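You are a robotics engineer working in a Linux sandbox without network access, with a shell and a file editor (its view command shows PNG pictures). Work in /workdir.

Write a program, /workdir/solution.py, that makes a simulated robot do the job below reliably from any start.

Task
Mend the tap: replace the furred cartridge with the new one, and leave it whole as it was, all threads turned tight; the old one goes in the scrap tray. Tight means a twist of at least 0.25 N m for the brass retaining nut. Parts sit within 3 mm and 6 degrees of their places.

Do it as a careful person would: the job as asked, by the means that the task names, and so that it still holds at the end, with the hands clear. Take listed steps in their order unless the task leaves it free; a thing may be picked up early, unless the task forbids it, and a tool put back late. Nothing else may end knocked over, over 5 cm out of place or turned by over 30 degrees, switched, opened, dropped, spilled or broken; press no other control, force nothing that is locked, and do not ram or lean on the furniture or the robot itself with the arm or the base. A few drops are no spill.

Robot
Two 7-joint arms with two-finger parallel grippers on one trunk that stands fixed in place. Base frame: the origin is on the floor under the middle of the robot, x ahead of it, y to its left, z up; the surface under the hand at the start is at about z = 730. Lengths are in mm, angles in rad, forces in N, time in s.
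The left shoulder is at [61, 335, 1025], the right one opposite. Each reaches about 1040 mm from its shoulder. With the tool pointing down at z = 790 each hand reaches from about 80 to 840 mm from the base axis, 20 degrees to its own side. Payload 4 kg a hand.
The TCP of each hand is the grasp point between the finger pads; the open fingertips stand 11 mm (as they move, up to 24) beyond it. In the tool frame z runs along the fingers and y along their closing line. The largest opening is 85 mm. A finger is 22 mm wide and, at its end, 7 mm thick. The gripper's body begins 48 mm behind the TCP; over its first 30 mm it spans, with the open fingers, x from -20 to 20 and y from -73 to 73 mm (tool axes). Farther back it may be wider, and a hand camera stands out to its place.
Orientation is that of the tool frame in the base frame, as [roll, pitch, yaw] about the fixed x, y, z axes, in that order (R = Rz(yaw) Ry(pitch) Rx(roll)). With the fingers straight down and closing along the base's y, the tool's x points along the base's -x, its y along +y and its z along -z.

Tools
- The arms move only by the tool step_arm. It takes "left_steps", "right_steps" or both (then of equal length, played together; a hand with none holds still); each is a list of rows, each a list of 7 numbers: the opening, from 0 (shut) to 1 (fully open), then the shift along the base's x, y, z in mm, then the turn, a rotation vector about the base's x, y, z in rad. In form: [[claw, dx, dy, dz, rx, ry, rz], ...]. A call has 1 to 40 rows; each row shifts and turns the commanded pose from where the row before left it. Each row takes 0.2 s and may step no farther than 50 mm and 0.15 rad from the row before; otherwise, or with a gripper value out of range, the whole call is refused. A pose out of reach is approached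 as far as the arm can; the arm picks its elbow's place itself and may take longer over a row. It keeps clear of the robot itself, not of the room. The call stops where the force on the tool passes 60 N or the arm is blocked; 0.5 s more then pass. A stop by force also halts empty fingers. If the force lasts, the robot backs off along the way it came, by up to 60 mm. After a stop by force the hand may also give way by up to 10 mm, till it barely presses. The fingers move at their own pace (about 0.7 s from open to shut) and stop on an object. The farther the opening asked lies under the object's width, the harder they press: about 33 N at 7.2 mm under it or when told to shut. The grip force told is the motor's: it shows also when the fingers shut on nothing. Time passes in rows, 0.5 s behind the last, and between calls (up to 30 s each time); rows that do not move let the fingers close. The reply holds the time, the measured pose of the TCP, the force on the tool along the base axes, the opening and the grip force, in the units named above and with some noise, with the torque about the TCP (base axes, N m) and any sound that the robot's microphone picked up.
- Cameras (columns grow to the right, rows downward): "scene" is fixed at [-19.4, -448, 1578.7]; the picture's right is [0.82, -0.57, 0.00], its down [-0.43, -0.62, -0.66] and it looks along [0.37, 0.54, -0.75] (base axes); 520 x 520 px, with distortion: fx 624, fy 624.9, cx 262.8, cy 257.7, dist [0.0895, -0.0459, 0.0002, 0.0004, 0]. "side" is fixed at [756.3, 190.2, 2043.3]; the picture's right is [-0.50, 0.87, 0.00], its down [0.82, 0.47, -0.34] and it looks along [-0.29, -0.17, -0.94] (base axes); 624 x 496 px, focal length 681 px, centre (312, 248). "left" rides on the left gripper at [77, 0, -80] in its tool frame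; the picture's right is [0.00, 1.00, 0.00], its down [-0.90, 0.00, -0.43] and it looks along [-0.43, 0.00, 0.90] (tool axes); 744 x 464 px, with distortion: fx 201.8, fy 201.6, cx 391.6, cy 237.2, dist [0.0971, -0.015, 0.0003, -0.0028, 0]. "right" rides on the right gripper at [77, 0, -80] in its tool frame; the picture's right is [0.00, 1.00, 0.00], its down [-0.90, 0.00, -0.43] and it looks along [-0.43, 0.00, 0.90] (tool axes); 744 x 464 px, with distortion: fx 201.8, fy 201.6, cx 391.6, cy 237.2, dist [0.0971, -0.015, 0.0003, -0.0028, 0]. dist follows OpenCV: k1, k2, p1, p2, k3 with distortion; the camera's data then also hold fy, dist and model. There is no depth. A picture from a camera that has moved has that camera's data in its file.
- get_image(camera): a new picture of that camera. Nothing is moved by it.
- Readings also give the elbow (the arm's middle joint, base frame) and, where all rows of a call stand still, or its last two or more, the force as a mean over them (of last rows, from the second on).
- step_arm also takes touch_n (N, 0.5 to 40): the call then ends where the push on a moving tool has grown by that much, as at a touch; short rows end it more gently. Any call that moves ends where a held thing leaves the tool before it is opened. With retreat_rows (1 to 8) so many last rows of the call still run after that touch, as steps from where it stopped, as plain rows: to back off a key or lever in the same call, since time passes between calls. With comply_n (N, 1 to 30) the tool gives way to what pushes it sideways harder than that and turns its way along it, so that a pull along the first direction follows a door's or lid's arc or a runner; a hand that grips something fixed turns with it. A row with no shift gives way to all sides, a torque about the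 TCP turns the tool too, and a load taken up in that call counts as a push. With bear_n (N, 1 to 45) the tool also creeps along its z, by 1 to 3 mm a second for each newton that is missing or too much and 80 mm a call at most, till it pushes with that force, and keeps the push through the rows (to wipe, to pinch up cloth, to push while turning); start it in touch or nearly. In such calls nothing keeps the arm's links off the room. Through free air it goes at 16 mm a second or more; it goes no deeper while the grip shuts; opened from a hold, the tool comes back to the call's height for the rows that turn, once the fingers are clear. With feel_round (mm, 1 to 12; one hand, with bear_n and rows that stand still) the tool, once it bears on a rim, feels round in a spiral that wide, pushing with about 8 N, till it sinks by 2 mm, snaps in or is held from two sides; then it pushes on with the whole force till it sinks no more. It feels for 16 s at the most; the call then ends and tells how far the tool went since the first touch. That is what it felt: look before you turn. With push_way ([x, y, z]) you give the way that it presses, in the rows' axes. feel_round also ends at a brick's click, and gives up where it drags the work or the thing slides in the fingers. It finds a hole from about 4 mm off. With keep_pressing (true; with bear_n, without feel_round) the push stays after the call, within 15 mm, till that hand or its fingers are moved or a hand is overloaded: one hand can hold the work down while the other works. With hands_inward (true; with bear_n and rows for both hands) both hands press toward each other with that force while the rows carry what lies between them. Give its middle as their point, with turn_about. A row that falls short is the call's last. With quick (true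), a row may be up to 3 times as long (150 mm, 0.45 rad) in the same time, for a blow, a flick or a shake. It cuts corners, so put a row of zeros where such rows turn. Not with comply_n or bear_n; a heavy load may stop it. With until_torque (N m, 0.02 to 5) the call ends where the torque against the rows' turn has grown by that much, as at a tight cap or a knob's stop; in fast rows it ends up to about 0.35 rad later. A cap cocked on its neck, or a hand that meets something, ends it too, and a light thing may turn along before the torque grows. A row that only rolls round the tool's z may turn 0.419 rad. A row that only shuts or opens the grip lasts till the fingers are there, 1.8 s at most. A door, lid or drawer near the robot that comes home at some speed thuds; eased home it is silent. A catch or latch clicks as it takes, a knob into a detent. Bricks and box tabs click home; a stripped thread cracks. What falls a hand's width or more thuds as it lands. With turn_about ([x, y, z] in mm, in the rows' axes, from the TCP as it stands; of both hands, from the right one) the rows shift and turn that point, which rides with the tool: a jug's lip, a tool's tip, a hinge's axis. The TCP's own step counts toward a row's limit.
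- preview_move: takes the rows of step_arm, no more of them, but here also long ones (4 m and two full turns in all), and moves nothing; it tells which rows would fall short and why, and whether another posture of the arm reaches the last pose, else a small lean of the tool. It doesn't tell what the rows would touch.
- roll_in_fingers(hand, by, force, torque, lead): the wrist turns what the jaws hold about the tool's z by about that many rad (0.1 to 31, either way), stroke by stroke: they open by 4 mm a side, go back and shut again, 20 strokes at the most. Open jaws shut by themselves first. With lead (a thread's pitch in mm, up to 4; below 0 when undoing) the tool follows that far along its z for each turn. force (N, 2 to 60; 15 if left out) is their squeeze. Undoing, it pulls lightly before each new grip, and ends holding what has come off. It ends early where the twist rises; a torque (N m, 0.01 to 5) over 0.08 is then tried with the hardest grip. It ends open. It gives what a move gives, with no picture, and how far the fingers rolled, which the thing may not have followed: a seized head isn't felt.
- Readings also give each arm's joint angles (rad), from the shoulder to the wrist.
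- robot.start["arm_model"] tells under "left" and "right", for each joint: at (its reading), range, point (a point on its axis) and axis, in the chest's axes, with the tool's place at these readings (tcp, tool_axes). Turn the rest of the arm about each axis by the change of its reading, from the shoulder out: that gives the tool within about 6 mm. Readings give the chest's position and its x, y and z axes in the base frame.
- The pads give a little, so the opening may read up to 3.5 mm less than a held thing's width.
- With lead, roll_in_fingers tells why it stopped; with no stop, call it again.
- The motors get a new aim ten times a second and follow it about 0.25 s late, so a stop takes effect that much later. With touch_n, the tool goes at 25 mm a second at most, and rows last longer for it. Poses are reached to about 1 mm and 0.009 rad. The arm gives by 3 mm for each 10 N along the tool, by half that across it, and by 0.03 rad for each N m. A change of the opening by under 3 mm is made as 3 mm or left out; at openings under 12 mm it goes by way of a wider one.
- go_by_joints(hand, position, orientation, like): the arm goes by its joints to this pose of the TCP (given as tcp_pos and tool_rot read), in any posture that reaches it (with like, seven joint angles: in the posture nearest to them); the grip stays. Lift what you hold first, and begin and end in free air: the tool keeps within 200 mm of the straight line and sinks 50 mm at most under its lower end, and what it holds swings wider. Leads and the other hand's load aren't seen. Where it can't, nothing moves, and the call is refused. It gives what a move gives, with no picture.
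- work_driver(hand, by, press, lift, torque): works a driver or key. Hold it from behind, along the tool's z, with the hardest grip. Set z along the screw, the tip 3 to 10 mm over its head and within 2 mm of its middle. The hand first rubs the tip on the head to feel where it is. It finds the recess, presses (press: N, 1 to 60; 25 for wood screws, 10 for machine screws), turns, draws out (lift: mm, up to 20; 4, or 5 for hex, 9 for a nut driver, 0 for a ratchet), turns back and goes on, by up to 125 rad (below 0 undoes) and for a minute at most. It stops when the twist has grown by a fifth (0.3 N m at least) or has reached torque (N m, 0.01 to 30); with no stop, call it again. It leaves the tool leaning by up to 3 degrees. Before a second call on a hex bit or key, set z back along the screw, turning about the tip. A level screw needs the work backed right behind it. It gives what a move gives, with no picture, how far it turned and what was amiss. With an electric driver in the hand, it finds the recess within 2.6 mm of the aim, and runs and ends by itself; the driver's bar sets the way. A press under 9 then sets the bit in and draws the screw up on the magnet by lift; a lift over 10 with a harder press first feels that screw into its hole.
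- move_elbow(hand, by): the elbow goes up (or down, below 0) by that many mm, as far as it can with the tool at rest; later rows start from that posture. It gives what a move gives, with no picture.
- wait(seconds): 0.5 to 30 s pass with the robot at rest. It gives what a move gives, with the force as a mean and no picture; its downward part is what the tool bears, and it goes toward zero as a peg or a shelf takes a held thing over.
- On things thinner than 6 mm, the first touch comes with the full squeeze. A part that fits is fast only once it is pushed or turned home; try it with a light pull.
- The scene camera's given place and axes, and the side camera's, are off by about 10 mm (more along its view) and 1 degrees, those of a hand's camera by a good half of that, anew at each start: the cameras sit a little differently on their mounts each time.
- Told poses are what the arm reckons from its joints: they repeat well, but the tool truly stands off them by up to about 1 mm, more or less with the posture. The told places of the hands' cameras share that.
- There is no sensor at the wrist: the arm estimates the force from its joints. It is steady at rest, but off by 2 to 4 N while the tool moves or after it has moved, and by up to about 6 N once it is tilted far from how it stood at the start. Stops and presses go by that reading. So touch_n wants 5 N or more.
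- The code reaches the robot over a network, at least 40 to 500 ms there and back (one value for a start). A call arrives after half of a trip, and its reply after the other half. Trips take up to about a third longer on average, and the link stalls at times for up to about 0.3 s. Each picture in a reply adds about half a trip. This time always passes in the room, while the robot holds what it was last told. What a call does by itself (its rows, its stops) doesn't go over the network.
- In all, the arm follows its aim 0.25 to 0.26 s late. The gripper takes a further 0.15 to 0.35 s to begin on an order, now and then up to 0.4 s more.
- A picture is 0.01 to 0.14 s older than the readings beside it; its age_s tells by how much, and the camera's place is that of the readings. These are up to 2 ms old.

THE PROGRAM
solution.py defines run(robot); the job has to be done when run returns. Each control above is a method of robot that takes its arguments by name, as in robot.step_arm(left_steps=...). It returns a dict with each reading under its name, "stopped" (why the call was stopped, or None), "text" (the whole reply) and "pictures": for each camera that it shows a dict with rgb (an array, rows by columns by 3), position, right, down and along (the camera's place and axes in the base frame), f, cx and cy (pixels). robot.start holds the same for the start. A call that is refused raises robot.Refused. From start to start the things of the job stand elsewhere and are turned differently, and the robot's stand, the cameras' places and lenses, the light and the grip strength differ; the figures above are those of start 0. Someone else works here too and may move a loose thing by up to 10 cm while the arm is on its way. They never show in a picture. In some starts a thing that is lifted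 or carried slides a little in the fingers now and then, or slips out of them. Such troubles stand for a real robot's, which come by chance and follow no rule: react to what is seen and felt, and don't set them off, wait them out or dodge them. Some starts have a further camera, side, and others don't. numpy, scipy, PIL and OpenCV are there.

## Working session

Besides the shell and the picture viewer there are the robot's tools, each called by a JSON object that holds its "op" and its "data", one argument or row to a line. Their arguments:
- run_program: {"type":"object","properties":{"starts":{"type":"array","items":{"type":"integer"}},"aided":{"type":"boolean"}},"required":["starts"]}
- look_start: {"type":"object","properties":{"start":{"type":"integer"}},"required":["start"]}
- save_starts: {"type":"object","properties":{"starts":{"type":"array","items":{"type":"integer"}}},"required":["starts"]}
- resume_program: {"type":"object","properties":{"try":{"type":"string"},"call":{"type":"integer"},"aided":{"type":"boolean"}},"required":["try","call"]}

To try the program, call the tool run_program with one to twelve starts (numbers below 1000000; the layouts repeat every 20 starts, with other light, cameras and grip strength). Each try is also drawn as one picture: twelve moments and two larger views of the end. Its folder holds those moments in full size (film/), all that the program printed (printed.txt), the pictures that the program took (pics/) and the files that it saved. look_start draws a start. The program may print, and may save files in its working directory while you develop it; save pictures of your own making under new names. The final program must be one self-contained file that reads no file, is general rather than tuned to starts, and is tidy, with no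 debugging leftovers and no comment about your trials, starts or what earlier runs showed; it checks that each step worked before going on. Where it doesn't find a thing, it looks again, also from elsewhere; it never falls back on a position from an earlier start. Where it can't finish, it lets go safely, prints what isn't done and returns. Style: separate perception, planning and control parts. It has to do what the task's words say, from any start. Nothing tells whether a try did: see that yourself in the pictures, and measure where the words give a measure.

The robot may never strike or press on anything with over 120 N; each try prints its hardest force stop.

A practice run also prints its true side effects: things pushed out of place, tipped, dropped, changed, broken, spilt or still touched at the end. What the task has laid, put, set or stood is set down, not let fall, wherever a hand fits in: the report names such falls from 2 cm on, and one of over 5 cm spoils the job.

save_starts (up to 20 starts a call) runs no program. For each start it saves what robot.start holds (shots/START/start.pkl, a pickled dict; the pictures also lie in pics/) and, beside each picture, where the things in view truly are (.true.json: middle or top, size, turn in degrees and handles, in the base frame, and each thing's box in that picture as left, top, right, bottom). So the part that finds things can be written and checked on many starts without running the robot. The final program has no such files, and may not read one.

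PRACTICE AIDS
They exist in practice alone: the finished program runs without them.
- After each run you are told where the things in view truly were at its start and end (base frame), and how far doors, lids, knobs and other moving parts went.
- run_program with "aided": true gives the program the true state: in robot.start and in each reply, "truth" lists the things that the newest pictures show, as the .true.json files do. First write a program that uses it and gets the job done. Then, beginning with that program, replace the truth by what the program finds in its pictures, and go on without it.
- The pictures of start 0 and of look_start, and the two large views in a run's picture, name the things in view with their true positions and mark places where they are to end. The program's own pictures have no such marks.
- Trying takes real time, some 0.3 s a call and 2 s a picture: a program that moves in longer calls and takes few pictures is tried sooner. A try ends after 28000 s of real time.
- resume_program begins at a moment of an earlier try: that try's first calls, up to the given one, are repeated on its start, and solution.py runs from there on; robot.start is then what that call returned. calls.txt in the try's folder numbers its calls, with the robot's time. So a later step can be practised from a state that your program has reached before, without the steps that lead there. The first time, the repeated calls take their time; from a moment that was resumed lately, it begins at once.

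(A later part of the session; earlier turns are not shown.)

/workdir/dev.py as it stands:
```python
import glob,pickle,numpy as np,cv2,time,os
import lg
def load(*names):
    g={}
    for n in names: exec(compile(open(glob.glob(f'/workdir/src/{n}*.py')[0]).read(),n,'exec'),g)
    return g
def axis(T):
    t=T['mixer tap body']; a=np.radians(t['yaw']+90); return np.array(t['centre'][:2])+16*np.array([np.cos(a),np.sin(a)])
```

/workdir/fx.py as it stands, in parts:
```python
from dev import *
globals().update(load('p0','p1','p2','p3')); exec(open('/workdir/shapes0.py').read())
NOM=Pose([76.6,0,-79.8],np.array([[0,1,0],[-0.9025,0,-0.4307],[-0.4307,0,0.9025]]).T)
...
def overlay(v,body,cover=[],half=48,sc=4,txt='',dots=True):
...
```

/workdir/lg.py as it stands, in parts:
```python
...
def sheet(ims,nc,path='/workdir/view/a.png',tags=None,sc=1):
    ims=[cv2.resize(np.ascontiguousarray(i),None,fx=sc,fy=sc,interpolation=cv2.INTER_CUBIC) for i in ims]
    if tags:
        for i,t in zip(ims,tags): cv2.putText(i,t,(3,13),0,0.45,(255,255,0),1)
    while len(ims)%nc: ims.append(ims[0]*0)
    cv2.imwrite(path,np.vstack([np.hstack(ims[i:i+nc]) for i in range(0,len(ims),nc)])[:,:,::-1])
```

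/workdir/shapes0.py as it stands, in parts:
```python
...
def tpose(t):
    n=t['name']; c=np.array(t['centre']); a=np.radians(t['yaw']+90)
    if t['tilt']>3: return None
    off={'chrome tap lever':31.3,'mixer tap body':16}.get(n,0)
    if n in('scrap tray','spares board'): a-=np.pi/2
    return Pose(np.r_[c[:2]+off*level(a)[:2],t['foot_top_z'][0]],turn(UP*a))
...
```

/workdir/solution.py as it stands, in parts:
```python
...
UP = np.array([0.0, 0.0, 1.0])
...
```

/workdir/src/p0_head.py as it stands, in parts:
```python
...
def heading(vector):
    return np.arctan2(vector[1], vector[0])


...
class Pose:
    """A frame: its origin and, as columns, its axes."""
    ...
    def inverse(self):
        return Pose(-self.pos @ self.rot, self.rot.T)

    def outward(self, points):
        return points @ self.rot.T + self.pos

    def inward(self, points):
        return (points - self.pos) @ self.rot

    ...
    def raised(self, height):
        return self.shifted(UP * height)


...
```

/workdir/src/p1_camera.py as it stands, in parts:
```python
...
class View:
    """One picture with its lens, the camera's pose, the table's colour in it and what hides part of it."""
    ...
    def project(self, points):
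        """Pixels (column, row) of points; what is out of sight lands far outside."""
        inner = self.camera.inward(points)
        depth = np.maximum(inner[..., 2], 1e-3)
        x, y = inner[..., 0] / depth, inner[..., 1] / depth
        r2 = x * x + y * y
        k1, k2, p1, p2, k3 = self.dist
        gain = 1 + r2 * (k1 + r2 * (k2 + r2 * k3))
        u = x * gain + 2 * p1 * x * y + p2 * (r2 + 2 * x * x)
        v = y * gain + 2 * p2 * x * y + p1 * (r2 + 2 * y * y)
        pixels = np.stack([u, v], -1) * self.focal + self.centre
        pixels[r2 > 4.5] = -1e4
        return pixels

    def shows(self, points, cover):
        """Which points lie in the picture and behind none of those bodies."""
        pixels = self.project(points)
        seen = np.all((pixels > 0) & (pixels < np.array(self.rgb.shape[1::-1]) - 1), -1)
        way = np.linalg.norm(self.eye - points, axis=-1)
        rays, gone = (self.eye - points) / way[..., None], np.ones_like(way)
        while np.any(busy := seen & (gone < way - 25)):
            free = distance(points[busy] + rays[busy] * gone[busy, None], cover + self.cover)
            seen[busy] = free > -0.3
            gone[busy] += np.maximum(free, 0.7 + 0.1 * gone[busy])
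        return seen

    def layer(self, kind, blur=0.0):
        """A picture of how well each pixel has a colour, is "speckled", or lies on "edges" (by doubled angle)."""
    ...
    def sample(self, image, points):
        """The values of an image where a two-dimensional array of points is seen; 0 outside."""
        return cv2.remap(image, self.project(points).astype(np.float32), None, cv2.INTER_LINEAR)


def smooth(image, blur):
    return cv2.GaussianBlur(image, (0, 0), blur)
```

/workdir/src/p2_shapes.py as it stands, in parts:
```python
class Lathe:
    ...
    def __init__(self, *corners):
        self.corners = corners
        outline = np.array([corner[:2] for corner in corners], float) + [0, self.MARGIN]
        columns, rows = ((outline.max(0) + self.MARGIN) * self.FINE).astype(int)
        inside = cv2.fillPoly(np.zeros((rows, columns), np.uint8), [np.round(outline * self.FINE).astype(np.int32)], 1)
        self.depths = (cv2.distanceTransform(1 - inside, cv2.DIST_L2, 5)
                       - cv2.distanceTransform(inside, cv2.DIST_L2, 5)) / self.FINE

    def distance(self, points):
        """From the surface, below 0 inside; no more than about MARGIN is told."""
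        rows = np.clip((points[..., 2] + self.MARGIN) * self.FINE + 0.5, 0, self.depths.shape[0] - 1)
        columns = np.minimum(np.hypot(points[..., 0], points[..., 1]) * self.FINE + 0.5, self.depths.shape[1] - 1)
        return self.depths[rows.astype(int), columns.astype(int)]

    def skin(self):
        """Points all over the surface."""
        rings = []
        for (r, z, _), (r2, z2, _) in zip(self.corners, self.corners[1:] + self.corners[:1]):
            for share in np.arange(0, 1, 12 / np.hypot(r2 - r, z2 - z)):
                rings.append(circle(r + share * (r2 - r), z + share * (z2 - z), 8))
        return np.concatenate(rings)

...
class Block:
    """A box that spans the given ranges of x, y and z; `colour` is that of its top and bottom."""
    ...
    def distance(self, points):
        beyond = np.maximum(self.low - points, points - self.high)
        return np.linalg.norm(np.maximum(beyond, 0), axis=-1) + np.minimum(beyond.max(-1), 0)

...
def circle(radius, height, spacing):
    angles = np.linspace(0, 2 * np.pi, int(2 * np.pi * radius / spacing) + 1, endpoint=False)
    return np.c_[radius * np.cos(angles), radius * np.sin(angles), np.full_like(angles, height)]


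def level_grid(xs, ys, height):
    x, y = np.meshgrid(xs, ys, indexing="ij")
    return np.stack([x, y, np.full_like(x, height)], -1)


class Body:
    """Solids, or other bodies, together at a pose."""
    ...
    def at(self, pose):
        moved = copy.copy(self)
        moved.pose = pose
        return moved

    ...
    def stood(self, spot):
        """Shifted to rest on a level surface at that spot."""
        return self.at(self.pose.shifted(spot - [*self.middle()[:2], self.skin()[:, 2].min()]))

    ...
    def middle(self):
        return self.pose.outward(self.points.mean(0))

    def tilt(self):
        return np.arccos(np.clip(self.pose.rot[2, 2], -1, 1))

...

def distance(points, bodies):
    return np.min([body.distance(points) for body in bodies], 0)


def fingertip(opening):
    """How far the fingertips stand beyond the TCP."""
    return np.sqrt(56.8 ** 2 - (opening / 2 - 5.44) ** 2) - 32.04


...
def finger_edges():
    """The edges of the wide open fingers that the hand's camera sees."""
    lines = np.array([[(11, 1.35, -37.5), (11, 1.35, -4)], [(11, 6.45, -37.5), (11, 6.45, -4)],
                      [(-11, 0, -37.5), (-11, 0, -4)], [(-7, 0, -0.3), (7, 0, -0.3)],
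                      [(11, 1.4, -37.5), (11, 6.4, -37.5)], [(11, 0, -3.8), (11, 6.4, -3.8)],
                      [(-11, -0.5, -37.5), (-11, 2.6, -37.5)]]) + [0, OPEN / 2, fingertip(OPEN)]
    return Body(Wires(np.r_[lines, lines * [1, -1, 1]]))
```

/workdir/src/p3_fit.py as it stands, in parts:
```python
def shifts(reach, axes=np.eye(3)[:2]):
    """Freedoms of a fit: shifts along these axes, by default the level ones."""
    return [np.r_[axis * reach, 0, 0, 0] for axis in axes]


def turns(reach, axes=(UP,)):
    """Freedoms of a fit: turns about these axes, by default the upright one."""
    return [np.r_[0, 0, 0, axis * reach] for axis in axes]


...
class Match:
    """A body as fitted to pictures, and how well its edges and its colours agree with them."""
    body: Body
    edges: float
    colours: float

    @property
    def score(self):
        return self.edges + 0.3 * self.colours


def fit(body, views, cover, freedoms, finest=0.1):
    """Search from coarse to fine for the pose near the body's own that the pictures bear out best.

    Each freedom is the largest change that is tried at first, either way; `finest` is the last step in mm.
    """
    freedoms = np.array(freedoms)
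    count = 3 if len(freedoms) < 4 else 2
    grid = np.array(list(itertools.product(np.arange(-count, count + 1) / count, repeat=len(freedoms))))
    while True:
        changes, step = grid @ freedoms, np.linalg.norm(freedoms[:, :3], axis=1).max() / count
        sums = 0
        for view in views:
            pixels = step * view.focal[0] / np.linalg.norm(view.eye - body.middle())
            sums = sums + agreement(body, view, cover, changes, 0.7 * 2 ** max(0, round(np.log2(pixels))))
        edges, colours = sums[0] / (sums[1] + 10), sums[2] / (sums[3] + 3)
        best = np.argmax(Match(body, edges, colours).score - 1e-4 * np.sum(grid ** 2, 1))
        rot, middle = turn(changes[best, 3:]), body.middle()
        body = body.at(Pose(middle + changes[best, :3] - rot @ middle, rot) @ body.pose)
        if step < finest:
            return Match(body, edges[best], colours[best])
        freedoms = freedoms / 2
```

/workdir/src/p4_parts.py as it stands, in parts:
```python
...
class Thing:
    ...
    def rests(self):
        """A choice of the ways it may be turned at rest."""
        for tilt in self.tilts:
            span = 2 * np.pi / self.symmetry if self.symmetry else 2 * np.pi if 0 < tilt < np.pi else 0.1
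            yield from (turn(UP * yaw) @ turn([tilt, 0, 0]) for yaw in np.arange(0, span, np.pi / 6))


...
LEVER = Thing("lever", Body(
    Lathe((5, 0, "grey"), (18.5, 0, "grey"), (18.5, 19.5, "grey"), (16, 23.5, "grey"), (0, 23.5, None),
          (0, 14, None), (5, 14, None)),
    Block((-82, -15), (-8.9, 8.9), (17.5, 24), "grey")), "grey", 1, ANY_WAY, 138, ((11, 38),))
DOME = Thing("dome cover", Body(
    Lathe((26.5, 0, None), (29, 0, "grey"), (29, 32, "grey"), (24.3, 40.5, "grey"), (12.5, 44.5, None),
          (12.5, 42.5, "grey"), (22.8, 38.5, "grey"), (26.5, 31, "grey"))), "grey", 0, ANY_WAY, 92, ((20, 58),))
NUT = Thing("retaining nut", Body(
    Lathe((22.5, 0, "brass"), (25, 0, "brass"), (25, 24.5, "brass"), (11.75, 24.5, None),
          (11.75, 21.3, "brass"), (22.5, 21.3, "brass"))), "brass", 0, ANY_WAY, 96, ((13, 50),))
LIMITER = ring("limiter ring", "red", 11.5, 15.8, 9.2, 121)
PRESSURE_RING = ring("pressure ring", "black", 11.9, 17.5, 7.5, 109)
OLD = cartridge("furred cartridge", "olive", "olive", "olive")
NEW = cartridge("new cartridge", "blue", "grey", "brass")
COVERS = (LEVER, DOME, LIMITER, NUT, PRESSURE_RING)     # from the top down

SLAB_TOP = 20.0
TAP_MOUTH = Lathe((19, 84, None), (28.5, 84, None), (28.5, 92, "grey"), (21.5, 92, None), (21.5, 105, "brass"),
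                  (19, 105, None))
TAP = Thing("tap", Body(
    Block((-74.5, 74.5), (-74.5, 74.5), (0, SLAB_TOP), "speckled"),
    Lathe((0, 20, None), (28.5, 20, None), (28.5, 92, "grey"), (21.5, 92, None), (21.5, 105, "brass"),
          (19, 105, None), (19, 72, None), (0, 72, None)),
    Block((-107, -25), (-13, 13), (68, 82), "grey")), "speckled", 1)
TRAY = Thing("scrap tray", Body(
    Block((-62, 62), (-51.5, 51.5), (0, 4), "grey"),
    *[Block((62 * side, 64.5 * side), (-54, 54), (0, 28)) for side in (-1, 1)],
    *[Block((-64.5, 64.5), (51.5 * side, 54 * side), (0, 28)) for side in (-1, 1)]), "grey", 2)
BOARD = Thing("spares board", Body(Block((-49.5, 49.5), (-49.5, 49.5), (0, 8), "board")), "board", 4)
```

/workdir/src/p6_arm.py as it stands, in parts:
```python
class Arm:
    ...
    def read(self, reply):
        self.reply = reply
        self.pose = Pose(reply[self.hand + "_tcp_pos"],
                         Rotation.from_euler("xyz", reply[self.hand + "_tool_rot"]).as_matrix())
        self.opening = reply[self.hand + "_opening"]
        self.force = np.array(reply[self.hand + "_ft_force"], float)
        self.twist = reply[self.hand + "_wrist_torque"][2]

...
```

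```bash
cd /workdir; cat >> src/p1_camera.py <<'E'
E
cat > src/p5_scene.py <<'E'
CELL = 3.0
MAP = level_grid(np.arange(60, 960, CELL), np.arange(-780, 780, CELL), 0.0)


def cells(points):
    """The indices of the map's cells under these points."""
    index = np.round((points[..., :2] - MAP[0, 0, :2]) / CELL).astype(int)
    return tuple(np.moveaxis(np.clip(index, 0, np.array(MAP.shape[:2]) - 1), -1, 0))


def disc(radius):
    return cv2.getStructuringElement(cv2.MORPH_ELLIPSE, (2 * round(radius / CELL) + 1,) * 2)


def peaks(strength, spacing, least):
    """The places of a map's highest values, the highest first, no nearer to each other than `spacing`."""
    strength = strength.copy()
    while strength.max() > least:
        row, column = np.unravel_index(strength.argmax(), strength.shape)
        yield MAP[row, column]
        cv2.circle(strength, (int(column), int(row)), int(spacing / CELL), least, -1)


class HandCamera:
    """A hand's camera. How it sits on its mount is found from the wide open fingers in its pictures."""

    NOMINAL = Pose([76.6, 0, -79.8], np.array([[0, 1, 0], [-0.9025, 0, -0.4307], [-0.4307, 0, 0.9025]]).T)

    def __init__(self, pictures, tool, table):
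        """`tool` is the pose at which the first picture was taken, which has to show the table."""
        views, axes = [View(picture, self.NOMINAL) for picture in pictures], self.NOMINAL.rot.T
        rough = fit(finger_edges(), views, [], shifts(18, axes), 0.5)
        fine = fit(rough.body, views, [], shifts(1.2, axes) + turns(0.03, axes), 0.04)
        self.mount, self.trusted = fine.body.pose.inverse() @ self.NOMINAL, fine.edges > 0.55
        view = View(pictures[0], tool @ self.mount)
        points = level_grid(np.arange(330, 600, 8.0), np.arange(-450, 450, 8.0), table)
        self.wood = np.median(view.sample(view.rgb, points)[view.shows(points, [])], 0)

    def view(self, picture, hand):
        return View(picture, hand.pose @ self.mount, self.wood, [hand])


class Scene:
    """What is where, as far as it has been seen."""

    def __init__(self):
        self.table = 730.0
        self.bodies = {}
        self.mounted = [OLD, *reversed(COVERS)]
        self.bare = self.top = np.ones(MAP.shape[:2], np.uint8)

    def others(self, thing):
        left_out = [TAP, *self.mounted] if thing is TAP else [thing]
        return [body for other, body in self.bodies.items() if other not in left_out]

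    def seat(self, part):
        return self.bodies[TAP].pose.raised(part.seat)

    def model(self, thing):
        return self.with_parts(TAP.shape) if thing is TAP else thing.shape

    def with_parts(self, solid):
        return Body(solid, *[part.shape.at(Pose(UP * part.seat)) for part in self.mounted])

    def note(self, thing, pose):
        self.bodies[thing] = thing.shape.at(pose)
        if thing is TAP:
            self.bodies.update({part: part.shape.at(self.seat(part)) for part in self.mounted})

    def forget(self, part):
        self.bodies.pop(part, None)
        self.mounted = [other for other in self.mounted if other is not part]

    def map_table(self, views):
        """Where the bare table shows in any of the views, and how far its top reaches."""
        wood = np.max([smooth(view.sample(view.layer("wood"), MAP + UP * self.table), 1.5) for view in views], 0)
        bare = cv2.morphologyEx((wood > 0.5).astype(np.uint8), cv2.MORPH_OPEN, disc(9))
        outline = max(cv2.findContours(bare, cv2.RETR_EXTERNAL, cv2.CHAIN_APPROX_SIMPLE)[0], key=cv2.contourArea)
        self.top = cv2.fillConvexPoly(np.zeros_like(bare), cv2.convexHull(outline), 1)
        self.bare = cv2.morphologyEx(bare, cv2.MORPH_CLOSE, disc(9)) * self.top

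    def relief(self, bodies):
        """A map of the height of the table with these bodies on it."""
        heights = np.full(MAP.shape[:2], self.table, np.float32)
        for body in bodies:
            skin = body.skin()
            window = tuple(slice(*ends) for ends in cells(np.array([skin.min(0) - CELL, skin.max(0) + 2 * CELL])))
            points = MAP[window] + UP * skin[:, 2].max()
            for _ in range(25):
                points[..., 2] -= np.maximum(body.distance(points) - 1.5, 0)
            heights[window] = np.maximum(heights[window], (points[..., 2] - 1.5) * (body.distance(points) < 2))
        return heights

    def ground(self, thing):
        """A map of the surfaces that the thing may be lying on."""
        bases = [body for base, body in self.bodies.items() if base in (TRAY, BOARD) and thing.seat]
        if thing.seat and TAP in self.bodies:
            bases.append(Body(SLAB).at(self.bodies[TAP].pose))
        return self.relief(bases)

    def guesses(self, thing, views, near, reach):
        """The thing in each way of resting at each place where its colour shows, and a part on the tap too."""
        shape, ground, cover = self.model(thing), self.ground(thing), self.others(thing)
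        points, size = MAP + UP * (ground[..., None] + 10), np.ptp(shape.points[:, 1])
        strength = 0
        for view in views:
            found = view.sample(view.layer(thing.colour), points) * self.top
            found *= (found > 0.2) & (np.linalg.norm(MAP - near * [1, 1, 0], axis=-1) < reach + size)
            found[found > 0] *= view.shows(points[found > 0], cover)
            strength = strength + smooth(found, size / 5 / CELL)
        for seed in itertools.islice(peaks(strength, max(20, size / 2), 0.12), 50 if size < 70 else 6):
            for rot in thing.rests():
                yield shape.at(Pose(rot=rot)).stood(seed + UP * ground[cells(seed)])
        if thing.seat and np.linalg.norm((self.seat(thing).pos - near)[:2]) < reach:
            yield from (shape.at(self.seat(thing).raised(height)) for height in np.arange(0, 155 - thing.seat, 5))

    def search(self, thing, views, near=np.zeros(3), reach=np.inf):
        """The matches that the views bear out best, the best first."""
        cover, leeway = self.others(thing), max(12, np.ptp(thing.shape.points[:, 1]) / 4)
        rough = [fit(guess, views, cover, shifts(leeway), leeway) for guess in self.guesses(thing, views, near, reach)]
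        fine = [self.refine(thing, match.body, views, leeway / 2, 0.3) for match in best_first(rough)[:10]]
        return best_first(fine)

    def refine(self, thing, body, views, leeway, angle):
        """Fit a resting thing's place and heading."""
        headed = thing.symmetry or np.sin(body.tilt()) > 0.1
        return fit(body, views, self.others(thing), shifts(leeway) + turns(angle) * bool(headed))
E
python - <<'E'
s=open('/workdir/src/p4_parts.py').read()
s=s.replace('SLAB_TOP = 20.0\n','SLAB = Block((-74.5, 74.5), (-74.5, 74.5), (0, 20), "speckled")\n').replace('''    Block((-74.5, 74.5), (-74.5, 74.5), (0, SLAB_TOP), "speckled"),
''','    SLAB,\n')
open('/workdir/src/p4_parts.py','w').write(s)
s=open('/workdir/src/p3_fit.py').read()
s=s.replace('''def fit(body''','''def best_first(matches):
    return sorted(matches, key=lambda match: -match.score)


def fit(body''')
open('/workdir/src/p3_fit.py','w').write(s)
s=open('/workdir/src/p2_shapes.py').read()
s=s.replace("return np.min([body.distance(points) for body in bodies], 0)","return np.min([np.full(points.shape[:-1], np.inf)] + [body.distance(points) for body in bodies], 0)")
open('/workdir/src/p2_shapes.py','w').write(s)
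s=open('/workdir/fx.py').read()
s=s.replace("load('p0','p1','p2','p3')","load('p0','p1','p2','p3','p4','p5')")
s+='''
TN={LEVER:'chrome tap lever',DOME:'chrome dome cover',LIMITER:'red limiter ring',NUT:'brass retaining nut',PRESSURE_RING:'black pressure ring',OLD:'furred cartridge',NEW:'new cartridge',TAP:'mixer tap body',TRAY:'scrap tray',BOARD:'spares board'}
def boxc(thing,body):
    p=thing.shape.points; return body.pose.outward((p.min(0)+p.max(0))/2)
def err(thing,m,T):
    t=T.get(TN[thing]); 
    return '%s e%.2f c%.2f d%s tilt %.0f/%s'%(thing.name[:7],m.edges,m.colours,np.round(boxc(thing,m.body)-t['centre']).astype(int) if t else '?',np.degrees(m.body.tilt()),t and t['tilt'])
'''
open('/workdir/fx.py','w').write(s)
E
cat > t16.py <<'E'
from fx import *
import sys
ims=[]
for run in sys.argv[1:]:
    P=views(run); R=[p for p in P if p['tag']=='ready']; V=[p['view'] for p in R]; T=P[-1]['T']; T={**T,**P[8]['T'],**R[-1]['T']}
    S=Scene(); t=time.time(); S.map_table(V); o=[run]
    for th in (TAP,TRAY,BOARD,NEW):
        t=time.time(); ms=S.search(th,V); S.note(th,ms[0].body.pose); 
        alt=[m for m in ms if np.linalg.norm(m.body.middle()-ms[0].body.middle())>15]
        o.append(err(th,ms[0],T)+' alt%.2f %.0fs'%(alt[0].score if alt else 0,time.time()-t))
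    print(' | '.join(o),flush=True)
    r=S.relief(S.bodies.values()); ims.append(np.dstack([S.bare*120,S.top*80,np.clip((r-730)*5,0,255)]).astype(np.uint8)[::-1,::-1])
lg.sheet(ims,3)
E
export OMP_NUM_THREADS=1; python t16.py 019_start{20,21,23,24,25,29}
```

```text
019_start20 | tap e0.31 c0.62 d[0 0 0] tilt 0/0 alt0.00 19s | scrap t e0.52 c0.98 d[3 1 0] tilt 0/0 alt0.59 10s | spares  e0.75 c0.94 d[ 0 -2  0] tilt 0/0 alt0.00 5s | new car e0.48 c0.78 d[-1 -1  0] tilt 90/90 alt0.44 28s
019_start21 | tap e0.24 c0.57 d[-1  0 -1] tilt 0/0 alt0.29 15s | scrap t e0.47 c0.96 d[2 1 0] tilt 0/0 alt0.37 5s | spares  e0.74 c0.84 d[-2  1  0] tilt 0/0 alt0.38 4s | new car e0.50 c0.71 d[-1  0  0] tilt 0/0 alt0.41 19s
019_start23 | tap e0.28 c0.57 d[-1  0  0] tilt 0/0 alt0.00 15s | scrap t e0.51 c0.97 d[2 2 0] tilt 0/0 alt0.00 7s | spares  e0.80 c0.94 d[-1 -1  0] tilt 0/0 alt0.63 4s | new car e0.51 c0.76 d[-1  1  0] tilt 90/90 alt0.46 21s
019_start24 | tap e0.23 c0.54 d[ 1  1 -1] tilt 0/0 alt0.29 12s | scrap t e0.65 c0.97 d[2 3 0] tilt 0/0 alt0.65 5s | spares  e0.72 c0.88 d[-1 -1  0] tilt 0/0 alt0.57 4s | new car e0.46 c0.53 d[0 1 0] tilt 0/0 alt0.42 20s
019_start25 | tap e0.26 c0.61 d[0 0 0] tilt 0/0 alt0.31 16s | scrap t e0.51 c0.96 d[ 4 -1  0] tilt 0/0 alt0.59 7s | spares  e0.69 c0.96 d[1 0 0] tilt 0/0 alt0.00 5s | new car e0.45 c0.74 d[1 1 0] tilt 90/90 alt0.38 24s
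019_start29 | tap e0.28 c0.71 d[-1 -1  0] tilt 0/0 alt0.00 14s | scrap t e0.55 c0.96 d[0 2 0] tilt 0/0 alt0.00 5s | spares  e0.80 c0.96 d[-1 -2  0] tilt 0/0 alt0.00 5s | new car e0.39 c0.68 d[0 1 0] tilt 0/0 alt0.36 22s
```

```bash
cd /workdir; export OMP_NUM_THREADS=1; cp view/a.png view/b.png; python -m cProfile -s tottime t16.py 019_start20 | head -24 | cut -c1-150
```

```text
019_start20 | tap e0.31 c0.62 d[0 0 0] tilt 0/0 alt0.00 19s | scrap t e0.52 c0.98 d[3 1 0] tilt 0/0 alt0.59 10s | spares  e0.75 c0.94 d[ 0 -2  0] tilt
         30200563 function calls (30117827 primitive calls) in 65.922 seconds

   Ordered by: internal time

   ncalls  tottime  percall  cumtime  percall filename:lineno(function)
  3059430   21.663    0.000   21.663    0.000 {method 'reduce' of 'numpy.ufunc' objects}
  1110492    9.374    0.000   33.347    0.000 p2:56(distance)
   500740    6.485    0.000    8.542    0.000 p2:14(distance)
    13666    4.455    0.000    6.125    0.000 p1:24(project)
   701001    4.021    0.000    4.021    0.000 p0:52(inward)
  1117988    3.044    0.000    9.783    0.000 _linalg.py:2623(norm)
     2136    2.230    0.001   51.871    0.024 p1:38(shows)
     7278    1.636    0.000    8.297    0.001 p3:20(sample)
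679817/613870    1.137    0.000   48.463    0.000 p2:125(distance)
   746083    0.789    0.000    2.828    0.000 fromnumeric.py:69(_wrapreduction)
   501544    0.764    0.000    0.771    0.000 _methods.py:98(_clip)
  1093453    0.712    0.000    0.712    0.000 {method 'astype' of 'numpy.ndarray' objects}
     7290    0.614    0.000    0.614    0.000 {remap}
     2126    0.513    0.000   63.224    0.030 p3:11(agreement)
    41370    0.476    0.000    0.658    0.000 _index_tricks_impl.py:344(__getitem__)
   745005    0.439    0.000    3.217    0.000 fromnumeric.py:3190(min)
     3442    0.410    0.000    2.335    0.001 p2:28(marks)
  1273720    0.395    0.000    0.395    0.000 {built-in method builtins.getattr}
```

View /workdir/view/b.png

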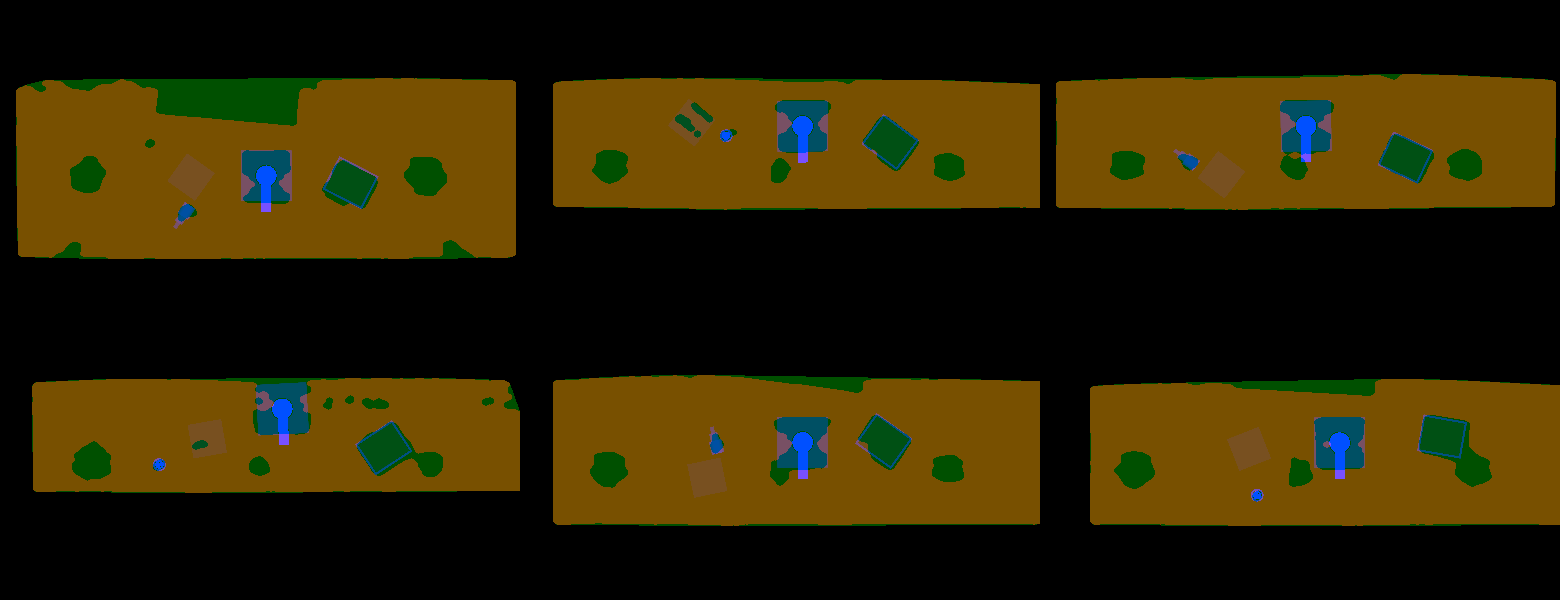

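```bash
cd /workdir; python - <<'E'
s=open('src/p2_shapes.py').read()
s=s.replace('''                       - cv2.distanceTransform(inside, cv2.DIST_L2, 5)) / self.FINE
''','''                       - cv2.distanceTransform(inside, cv2.DIST_L2, 5)) / self.FINE
        radii, heights = np.array([corner[:2] for corner in corners]).T
        self.box = Block(*[(-radii.max(), radii.max())] * 2, (heights.min(), heights.max()))
''')
s=s.replace('''    def skin(self):
        """Points all over the surface."""''','''    def hides(self, starts, ends):
        """Which of these lines of sight pass through it."""
        enter, leave = self.box.crossing(starts, ends)
        hidden = enter < leave
        shares = np.linspace(enter[hidden], leave[hidden], 40)[..., None]
        hidden[hidden] = self.distance(starts[hidden] + shares * (ends - starts)[hidden]).min(0) < -0.3
        return hidden

    def skin(self):
        """Points all over the surface."""''')
s=s.replace('''    def skin(self):
        spans =''','''    def crossing(self, starts, ends):
        """The shares of their length at which these lines enter and leave the box."""
        ways = ends - starts + 1e-9
        near, far = (self.low + 0.3 - starts) / ways, (self.high - 0.3 - starts) / ways
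        return np.minimum(near, far).max(-1, initial=0), np.maximum(near, far).min(-1, initial=1)

    def hides(self, starts, ends):
        return np.less(*self.crossing(starts, ends))

    def skin(self):
        spans =''')
s=s.replace('''    def distance(self, points):
        return np.full(points.shape[:-1], np.inf)
''','''    def hides(self, starts, ends):
        return np.zeros(len(starts), bool)
''')
s=s.replace('''    def skin(self):
        return self.pose.outward(self.points)''','''    def hides(self, starts, ends):
        starts, ends = self.pose.inward(starts), self.pose.inward(ends)
        return np.any([solid.hides(starts, ends) for solid in self.solids], 0)

    def skin(self):
        return self.pose.outward(self.points)''')
i=s.index('def distance(points, bodies)'); j=s.index('def fingertip')
s=s[:i]+s[j:]
open('src/p2_shapes.py','w').write(s)
s=open('src/p1_camera.py').read()
i=s.index('        way = np.linalg.norm(self.eye - points'); j=s.index('        return seen')
s=s[:i]+'''        rays = self.eye - points
        ends = self.eye - 25 * rays / np.linalg.norm(rays, axis=-1, keepdims=True)
        for body in cover + self.cover:
            seen[seen] = ~body.hides(points[seen], ends[seen])
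'''+s[j:]
s=s.replace("pixels[r2 > 4.5] = -1e4","pixels[r2 > 4.5] = -1e4")
open('src/p1_camera.py','w').write(s)
E
export OMP_NUM_THREADS=1; python -m cProfile -s tottime t16.py 019_start20 | head -16 | cut -c1-250
```

```text
019_start20 | tap e0.31 c0.62 d[0 0 0] tilt 0/0 alt0.00 10s | scrap t e0.54 c0.98 d[3 1 0] tilt 0/0 alt0.59 4s | spares  e0.75 c0.94 d[ 0 -2  0] tilt 0/0 alt0.00 1s | new car e0.48 c0.78 d[-1 -1  0] tilt 90/90 alt0.45 6s
         7033705 function calls (7014917 primitive calls) in 22.611 seconds

   Ordered by: internal time

   ncalls  tottime  percall  cumtime  percall filename:lineno(function)
    13635    4.252    0.000    5.771    0.000 p1:24(project)
   189688    3.472    0.000    3.472    0.000 {method 'reduce' of 'numpy.ufunc' objects}
    16586    2.211    0.000    2.428    0.000 p2:16(distance)
    66043    1.687    0.000    1.687    0.000 p0:52(inward)
     7247    1.563    0.000    7.822    0.001 p3:20(sample)
    16378    1.275    0.000    5.786    0.000 p2:22(hides)
    52860    0.921    0.000    3.989    0.000 p2:70(crossing)
     7259    0.559    0.000    0.559    0.000 {remap}
    41370    0.479    0.000    0.667    0.000 _index_tricks_impl.py:344(__getitem__)
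    60498    0.478    0.000    0.700    0.000 function_base.py:26(linspace)
```

```bash
cd /workdir; cat > t17.py <<'E'
from fx import *
import sys
for run in sys.argv[1:]:
    P=views(run); R=[p for p in P if p['tag']=='ready']; V=[p['view'] for p in R]; T={**P[8]['T'],**R[-1]['T']}
    S=Scene(); S.map_table(V)
    for th in (TAP,TRAY,BOARD,NEW): S.note(th,S.search(th,V)[0].body.pose)
    T=P[-1]['T']; V=[p['view'] for p in P if p['tag']=='survey']
    for th in (*COVERS,OLD):
        if np.linalg.norm(np.array(T[TN[th]]['centre'][:2])-S.bodies[TAP].pose.pos[:2])>20: S.forget(th)
    for th in (*COVERS,OLD):
        if th in S.mounted: continue
        c=np.array(T[TN[th]]['centre']); t=time.time(); ms=S.search(th,V); 
        alt=[m for m in ms if np.linalg.norm(m.body.middle()-ms[0].body.middle())>25]
        o=[err(th,ms[0],T)+' alt %s %.0fs'%(('e%.2f c%.2f'%(alt[0].edges,alt[0].colours)) if alt else '',time.time()-t)]
        W=[p['view'] for p in P if p['tag'] in('high '+TN[th],'low '+TN[th])]
        if W:
            t=time.time(); ms=S.search(th,W,c,20); alt=[m for m in ms if abs(m.body.tilt()-ms[0].body.tilt())>.5]
            o.append('close%d '%len(W)+err(th,ms[0],T)+' alt %s %.0fs'%(('e%.2f c%.2f'%(alt[0].edges,alt[0].colours)) if alt else '',time.time()-t))
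        print(run[-2:],' | '.join(o),flush=True)
E
export OMP_NUM_THREADS=1; python t17.py 020_start{24,47} > o2.txt 2>&1 & python t17.py 020_start{50,56} > o3.txt 2>&1; wait; cat o2.txt o3.txt
```

```text
24 lever e0.24 c0.90 d[ 71 186  20] tilt 0/178 alt e0.20 c0.92 12s | close2 lever e0.81 c0.78 d[0 0 1] tilt 180/178 alt e0.49 c0.77 5s
24 dome co e0.37 c0.98 d[  31 -158   11] tilt 90/0 alt e0.20 c0.95 7s | close2 dome co e0.70 c0.39 d[-1  0  0] tilt 0/0 alt e0.32 c0.65 3s
24 retaini e0.65 c0.73 d[-2  0  0] tilt 0/0 alt  6s | close2 retaini e0.89 c0.92 d[0 0 0] tilt 0/0 alt e0.48 c0.93 4s
24 pressur e0.53 c0.57 d[-2  0  0] tilt 0/0 alt e0.28 c0.63 3s | close2 pressur e0.59 c0.65 d[-1 -1  0] tilt 0/0 alt e0.18 c0.42 1s
24 furred  e0.20 c0.38 d[-332  -10    6] tilt 90/90 alt e0.22 c0.29 5s
47 lever e0.52 c0.77 d[ 0  0 -1] tilt 0/0 alt e0.33 c0.89 14s | close2 lever e0.70 c0.73 d[ 1  1 -1] tilt 0/0 alt e0.58 c0.72 6s
47 dome co e0.27 c0.97 d[ 720 -287  737] tilt 90/180 alt e0.27 c0.95 9s
47 limiter e0.29 c0.77 d[ 2 -1  1] tilt 90/90 alt e0.39 c0.10 3s | close1 limiter e0.46 c0.79 d[0 1 1] tilt 90/90 alt  1s
47 retaini e0.49 c0.66 d[-1 -3  0] tilt 180/180 alt e0.34 c0.46 6s
47 furred  e0.28 c0.71 d[ 0  0 -1] tilt 90/90 alt e0.30 c0.39 5s | close2 furred  e0.45 c0.71 d[ 0  1 -1] tilt 90/90 alt e0.13 c0.75 3s
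50 lever e0.34 c0.86 d[-197  607   -4] tilt 180/90 alt e0.30 c0.86 12s | close2 lever e0.40 c0.73 d[ 79 -21   0] tilt 180/90 alt e0.36 c0.70 5s
50 dome co e0.37 c0.97 d[600 528 730] tilt 90/90 alt e0.36 c0.97 6s
50 limiter e0.40 c0.71 d[ 0 -2  1] tilt 0/0 alt  3s | close2 limiter e0.55 c0.87 d[0 1 1] tilt 0/0 alt e0.17 c0.68 1s
50 retaini e0.62 c0.65 d[ 0 -1  0] tilt 0/0 alt  6s | close2 retaini e0.81 c0.92 d[0 1 0] tilt 0/0 alt e0.44 c0.93 4s
50 pressur e0.51 c0.48 d[ 163 -389   17] tilt 90/0 alt e0.45 c0.46 3s | close2 pressur e0.30 c0.61 d[-1 -1  0] tilt 0/0 alt e0.20 c0.60 1s
50 furred  e0.37 c0.74 d[-1 -1 -1] tilt 90/90 alt e0.22 c0.59 5s | close2 furred  e0.51 c0.74 d[-1  0 -1] tilt 90/90 alt e0.19 c0.64 3s
56 lever e0.39 c0.87 d[163 111   5] tilt 90/0 alt e0.38 c0.89 15s | close1 lever e0.75 c0.71 d[-1  0 -1] tilt 0/0 alt e0.65 c0.72 3s
56 dome co e0.38 c0.94 d[234 118   7] tilt 90/180 alt e0.25 c0.97 9s | close2 dome co e0.64 c0.59 d[ 0 -1  0] tilt 180/180 alt e0.44 c0.50 5s
56 limiter e0.40 c0.70 d[0 1 1] tilt 0/0 alt e0.30 c0.39 3s | close2 limiter e0.47 c0.81 d[-1  0  1] tilt 0/0 alt e0.17 c0.63 1s
56 retaini e0.60 c0.72 d[-1 -1  0] tilt 0/0 alt  6s
```

```bash
cd /workdir; cat > t18.py <<'E'
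from fx import *
ims=[];tags=[]
for s in (24,47,50,56):
    P=views(f'020_start{s}'); T=P[-1]['T']
    for th in (LEVER,DOME,PRESSURE_RING):
        c=np.array(T[TN[th]]['centre'])
        if c[2]<700 or (th is PRESSURE_RING and s!=50): continue
        for p in P:
            if p['tag'] in('survey','high '+TN[th],'low '+TN[th]):
                ims.append(overlay(p['view'],Body(Block((-1,1),(-1,1),(-1,1))).at(Pose(c)),half=64,sc=2,txt=f"{s} {th.name} {p['tag'][:6]}",dots=False))
lg.sheet(ims,6)
E
python t18.py
```

```text
(no output)
```

View /workdir/view/a.png

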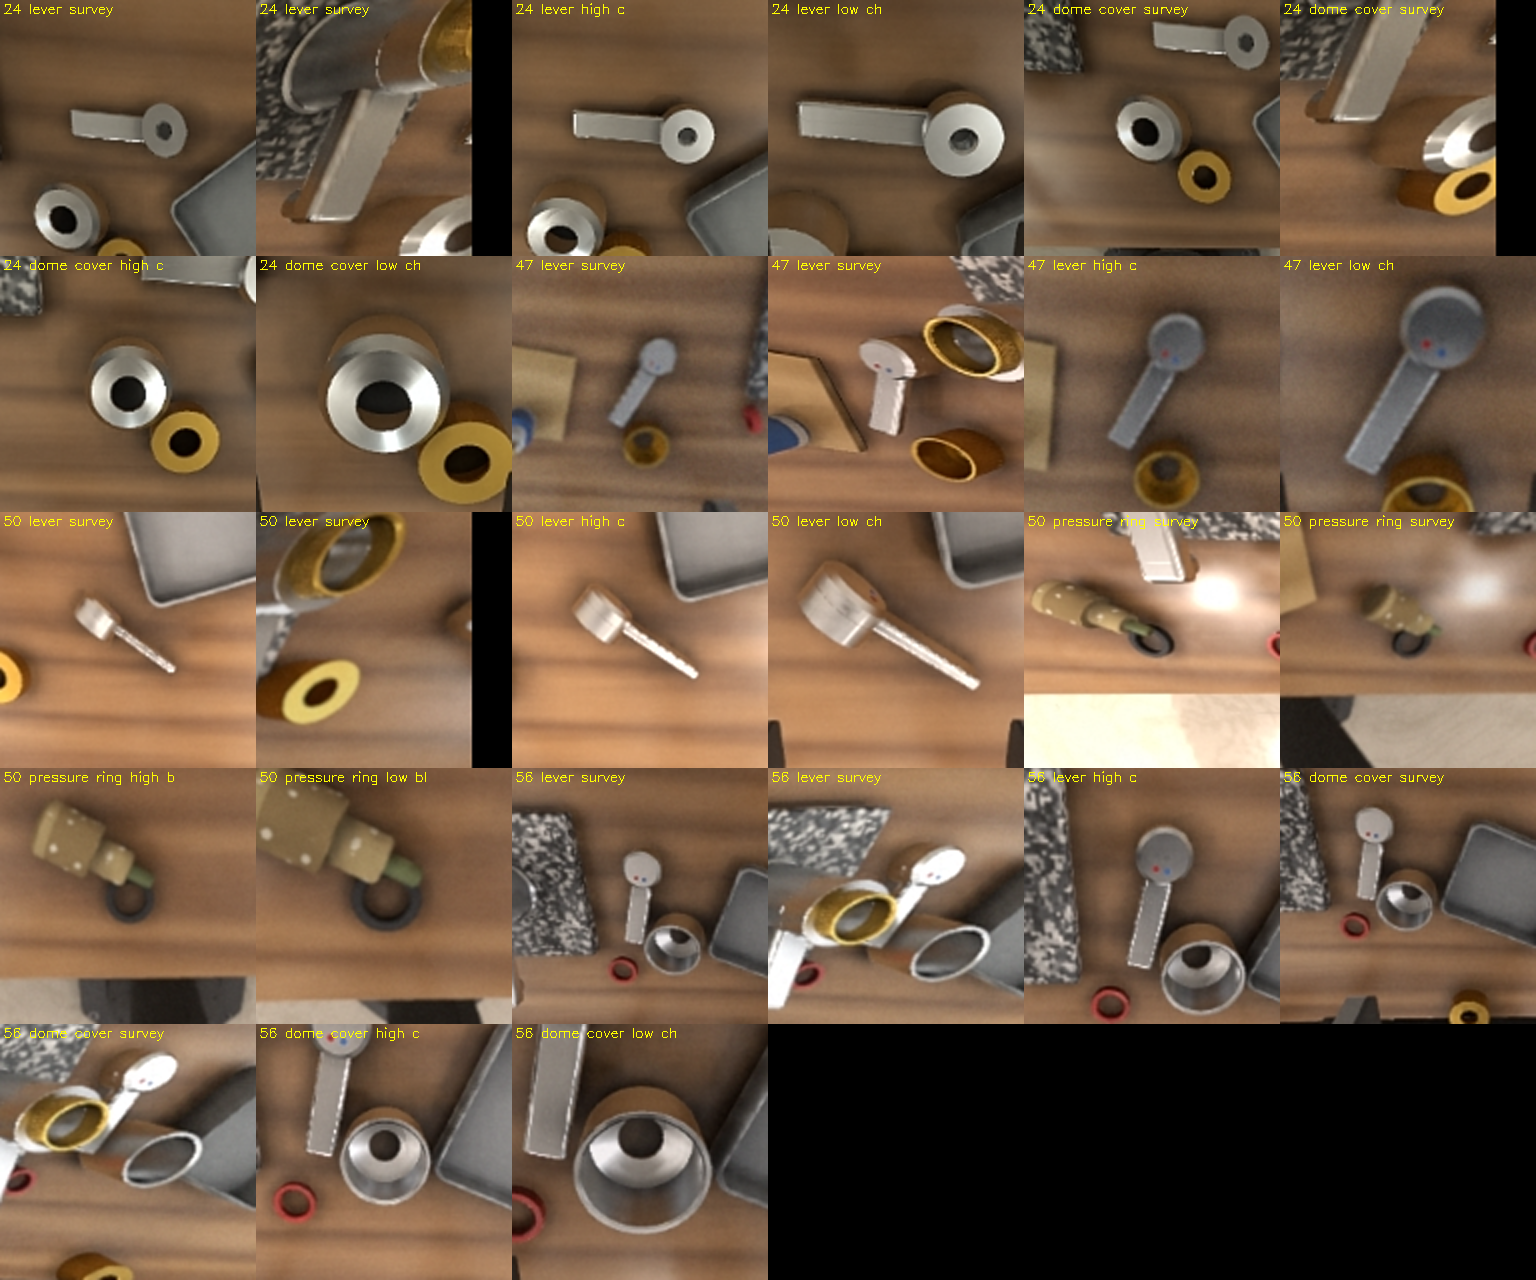

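```bash
cd /workdir; python - <<'E'
s=open('src/p3_fit.py').read()
s=s.replace('''    @property
    def score(self):
        return self.edges + 0.3 * self.colours
''','''    @property
    def merit(self):
        return self.edges * min(self.colours / 0.4, 1)
''').replace("-match.score","-match.merit").replace("np.argmax(Match(body, edges, colours).score - 1e-4","np.argmax(edges + 0.3 * colours - 1e-4")
open('src/p3_fit.py','w').write(s)
s=open('src/p5_scene.py').read()
s=s.replace("(ground[..., None] + 10)","(ground[..., None] + shape.middle()[2])")
s=s.replace("shifts(leeway), leeway) for guess","shifts(leeway), leeway / 4) for guess")
open('src/p5_scene.py','w').write(s)
s=open('t17.py').read()
s=s.replace("ms=S.search(th,V); \n","ms=S.search(th,sorted(V,key=lambda v:np.linalg.norm(v.eye-c))[:1]); \n").replace("        alt=[m for m in ms if np.linalg.norm(m.body.middle()-ms[0].body.middle())>25]","        if not ms: print(th.name,'none'); continue\n        alt=[m for m in ms if np.linalg.norm(m.body.middle()-ms[0].body.middle())>25]")
s=s.replace("        c=np.array(T[TN[th]]['centre']);","        S2=dict(S.bodies); c=np.array(T[TN[th]]['centre']);").replace("        print(run[-2:]","        if W and ms[0].merit>.4: S.note(th,ms[0].body.pose)\n        print(run[-2:]")
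open('t17.py','w').write(s)
E
export OMP_NUM_THREADS=1; python t17.py 020_start{24,47} > o2.txt 2>&1 & python t17.py 020_start{50,56} > o3.txt 2>&1; wait; cat o2.txt o3.txt
```

```text
24 lever e0.91 c0.79 d[0 0 1] tilt 180/178 alt e0.40 c0.94 13s | close2 lever e0.81 c0.78 d[0 0 1] tilt 180/178 alt  10s
24 dome co e0.65 c0.39 d[-1  1  0] tilt 0/0 alt e0.37 c0.98 9s | close2 dome co e0.70 c0.39 d[-1  0  0] tilt 0/0 alt e0.29 c0.54 5s
24 retaini e0.81 c0.91 d[0 0 0] tilt 0/0 alt e0.41 c0.42 7s | close2 retaini e0.89 c0.92 d[0 0 0] tilt 0/0 alt e0.48 c0.92 8s
24 pressur e0.72 c0.41 d[  37 -169    0] tilt 0/0 alt e0.57 c0.53 4s | close2 pressur e0.59 c0.65 d[-1 -1  0] tilt 0/0 alt e0.18 c0.42 1s
24 furred  e0.30 c0.40 d[-294   26    6] tilt 90/90 alt e0.26 c0.43 6s
47 lever e0.68 c0.76 d[ 2  0 -1] tilt 0/0 alt e0.37 c0.89 14s | close2 lever e0.70 c0.73 d[ 1  1 -1] tilt 0/0 alt e0.58 c0.72 11s
47 dome co e0.40 c0.87 d[ 276 -661  737] tilt 90/180 alt e0.36 c0.77 10s
47 limiter e0.29 c0.77 d[3 1 1] tilt 90/90 alt  2s | close1 limiter e0.46 c0.79 d[0 1 1] tilt 90/90 alt  1s
47 retaini e0.45 c0.75 d[ 5 -1  0] tilt 180/180 alt e0.45 c0.46 7s
47 furred  e0.39 c0.74 d[-1  1 -1] tilt 90/90 alt e0.32 c0.45 5s | close2 furred  e0.45 c0.71 d[ 0  1 -1] tilt 90/90 alt  7s
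50 lever e0.52 c0.81 d[  7 262  14] tilt 0/90 alt e0.49 c0.93 13s | close2 lever e0.40 c0.44 d[-1  2 -4] tilt 0/90 alt e0.36 c0.50 10s
50 dome co e0.34 c0.87 d[584 843 742] tilt 180/90 alt e0.25 c0.84 9s
50 limiter e0.39 c0.67 d[ 1 -1  1] tilt 0/0 alt  3s | close2 limiter e0.55 c0.87 d[0 1 1] tilt 0/0 alt e0.23 c0.45 2s
50 retaini e0.74 c0.80 d[1 0 0] tilt 0/0 alt e0.31 c0.40 7s | close2 retaini e0.81 c0.91 d[0 1 0] tilt 0/0 alt e0.44 c0.92 9s
50 pressur e0.36 c0.55 d[-95  56  13] tilt 90/0 alt e0.37 c0.36 3s | close2 pressur e0.30 c0.61 d[-1 -1  0] tilt 0/0 alt e0.21 c0.58 2s
50 furred  e0.32 c0.76 d[-1 -1 -1] tilt 90/90 alt e0.23 c0.48 7s | close2 furred  e0.51 c0.74 d[-1  0 -1] tilt 90/90 alt  6s
56 lever e0.34 c0.93 d[172 207   5] tilt 90/0 alt e0.34 c0.81 15s | close1 lever e0.75 c0.71 d[-1  0 -1] tilt 0/0 alt e0.65 c0.72 6s
56 dome co e0.47 c0.96 d[ 27 -73  11] tilt 90/180 alt e0.42 c0.91 10s | close2 dome co e0.64 c0.59 d[ 0 -1  0] tilt 180/180 alt e0.44 c0.50 7s
56 limiter e0.46 c0.55 d[398 210   1] tilt 0/0 alt e0.41 c0.55 2s | close2 limiter e0.47 c0.81 d[-1  0  1] tilt 0/0 alt e0.22 c0.41 2s
56 retaini e0.56 c0.74 d[-2  0  0] tilt 0/0 alt  7s
```

```bash
cd /workdir; cat > t19.py <<'E'
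from fx import *
P=views('020_start56'); R=[p for p in P if p['tag']=='ready']; V=[p['view'] for p in R]
S=Scene(); S.map_table(V); T=P[-1]['T']
for th in (TAP,TRAY,BOARD): S.note(th,tpose(T[TN[th]]))
for th in COVERS: S.forget(th)
V=[p['view'] for p in P if p['tag']=='survey']
print([np.round(v.eye) for v in V])
for th in (LEVER,DOME,LIMITER):
    c=np.array(T[TN[th]]['centre']); W=sorted(V,key=lambda v:np.linalg.norm(v.eye-c))[:1]
    G=list(S.guesses(th,W,np.zeros(3),np.inf)); cover=S.others(th)
    rough=best_first([fit(g,W,cover,shifts(14),3.5) for g in G])
    d=[np.linalg.norm(boxc(th,m.body)-c) for m in rough]
    print(th.name,len(G),min(np.linalg.norm(boxc(th,g)-c) for g in G))
    for i in list(range(4))+list(np.argsort(d)[:3]): print('  ',i,err(th,rough[i],T))
E
OMP_NUM_THREADS=1 python t19.py
```

```text
[array([ 560., -333., 1154.]), array([ 552.,  335., 1165.])]
lever 1804 95.80581564082833
   0 lever e0.35 c0.47 d[ 80 123  24] tilt 90/0
   1 lever e0.34 c0.46 d[80 99 24] tilt 90/0
   2 lever e0.34 c0.83 d[ -14 -101    3] tilt 180/0
   3 lever e0.34 c0.46 d[80 97 24] tilt 90/0
   216 lever e0.14 c0.72 d[-31 -68   3] tilt 180/0
   819 lever e0.09 c0.77 d[-32 -76   3] tilt 180/0
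   932 lever e0.08 c0.76 d[ -2 -83   9] tilt 90/0
dome cover 713 70.31665007200566
   0 dome co e0.32 c0.94 d[236 136   7] tilt 90/180
   1 dome co e0.31 c0.94 d[235 133   7] tilt 90/180
   2 dome co e0.30 c0.97 d[ 289 -125    7] tilt 90/180
   3 dome co e0.28 c0.96 d[ 47 -81  11] tilt 90/180
   14 dome co e0.25 c0.91 d[ 14 -66  11] tilt 90/180
   286 dome co e0.12 c0.92 d[ 17 -69  11] tilt 90/180
   133 dome co e0.16 c0.90 d[ 12 -72   4] tilt 180/180
limiter ring 527 9.389750440634678
   0 limiter e0.46 c0.56 d[398 210   1] tilt 0/0
   1 limiter e0.39 c0.70 d[ 0 -1  1] tilt 0/0
   2 limiter e0.39 c0.71 d[ 0 -1  1] tilt 0/0
   3 limiter e0.38 c0.47 d[393 198  12] tilt 90/0
   2 limiter e0.39 c0.71 d[ 0 -1  1] tilt 0/0
   5 limiter e0.38 c0.72 d[-1  0  1] tilt 0/0
   1 limiter e0.39 c0.70 d[ 0 -1  1] tilt 0/0
```

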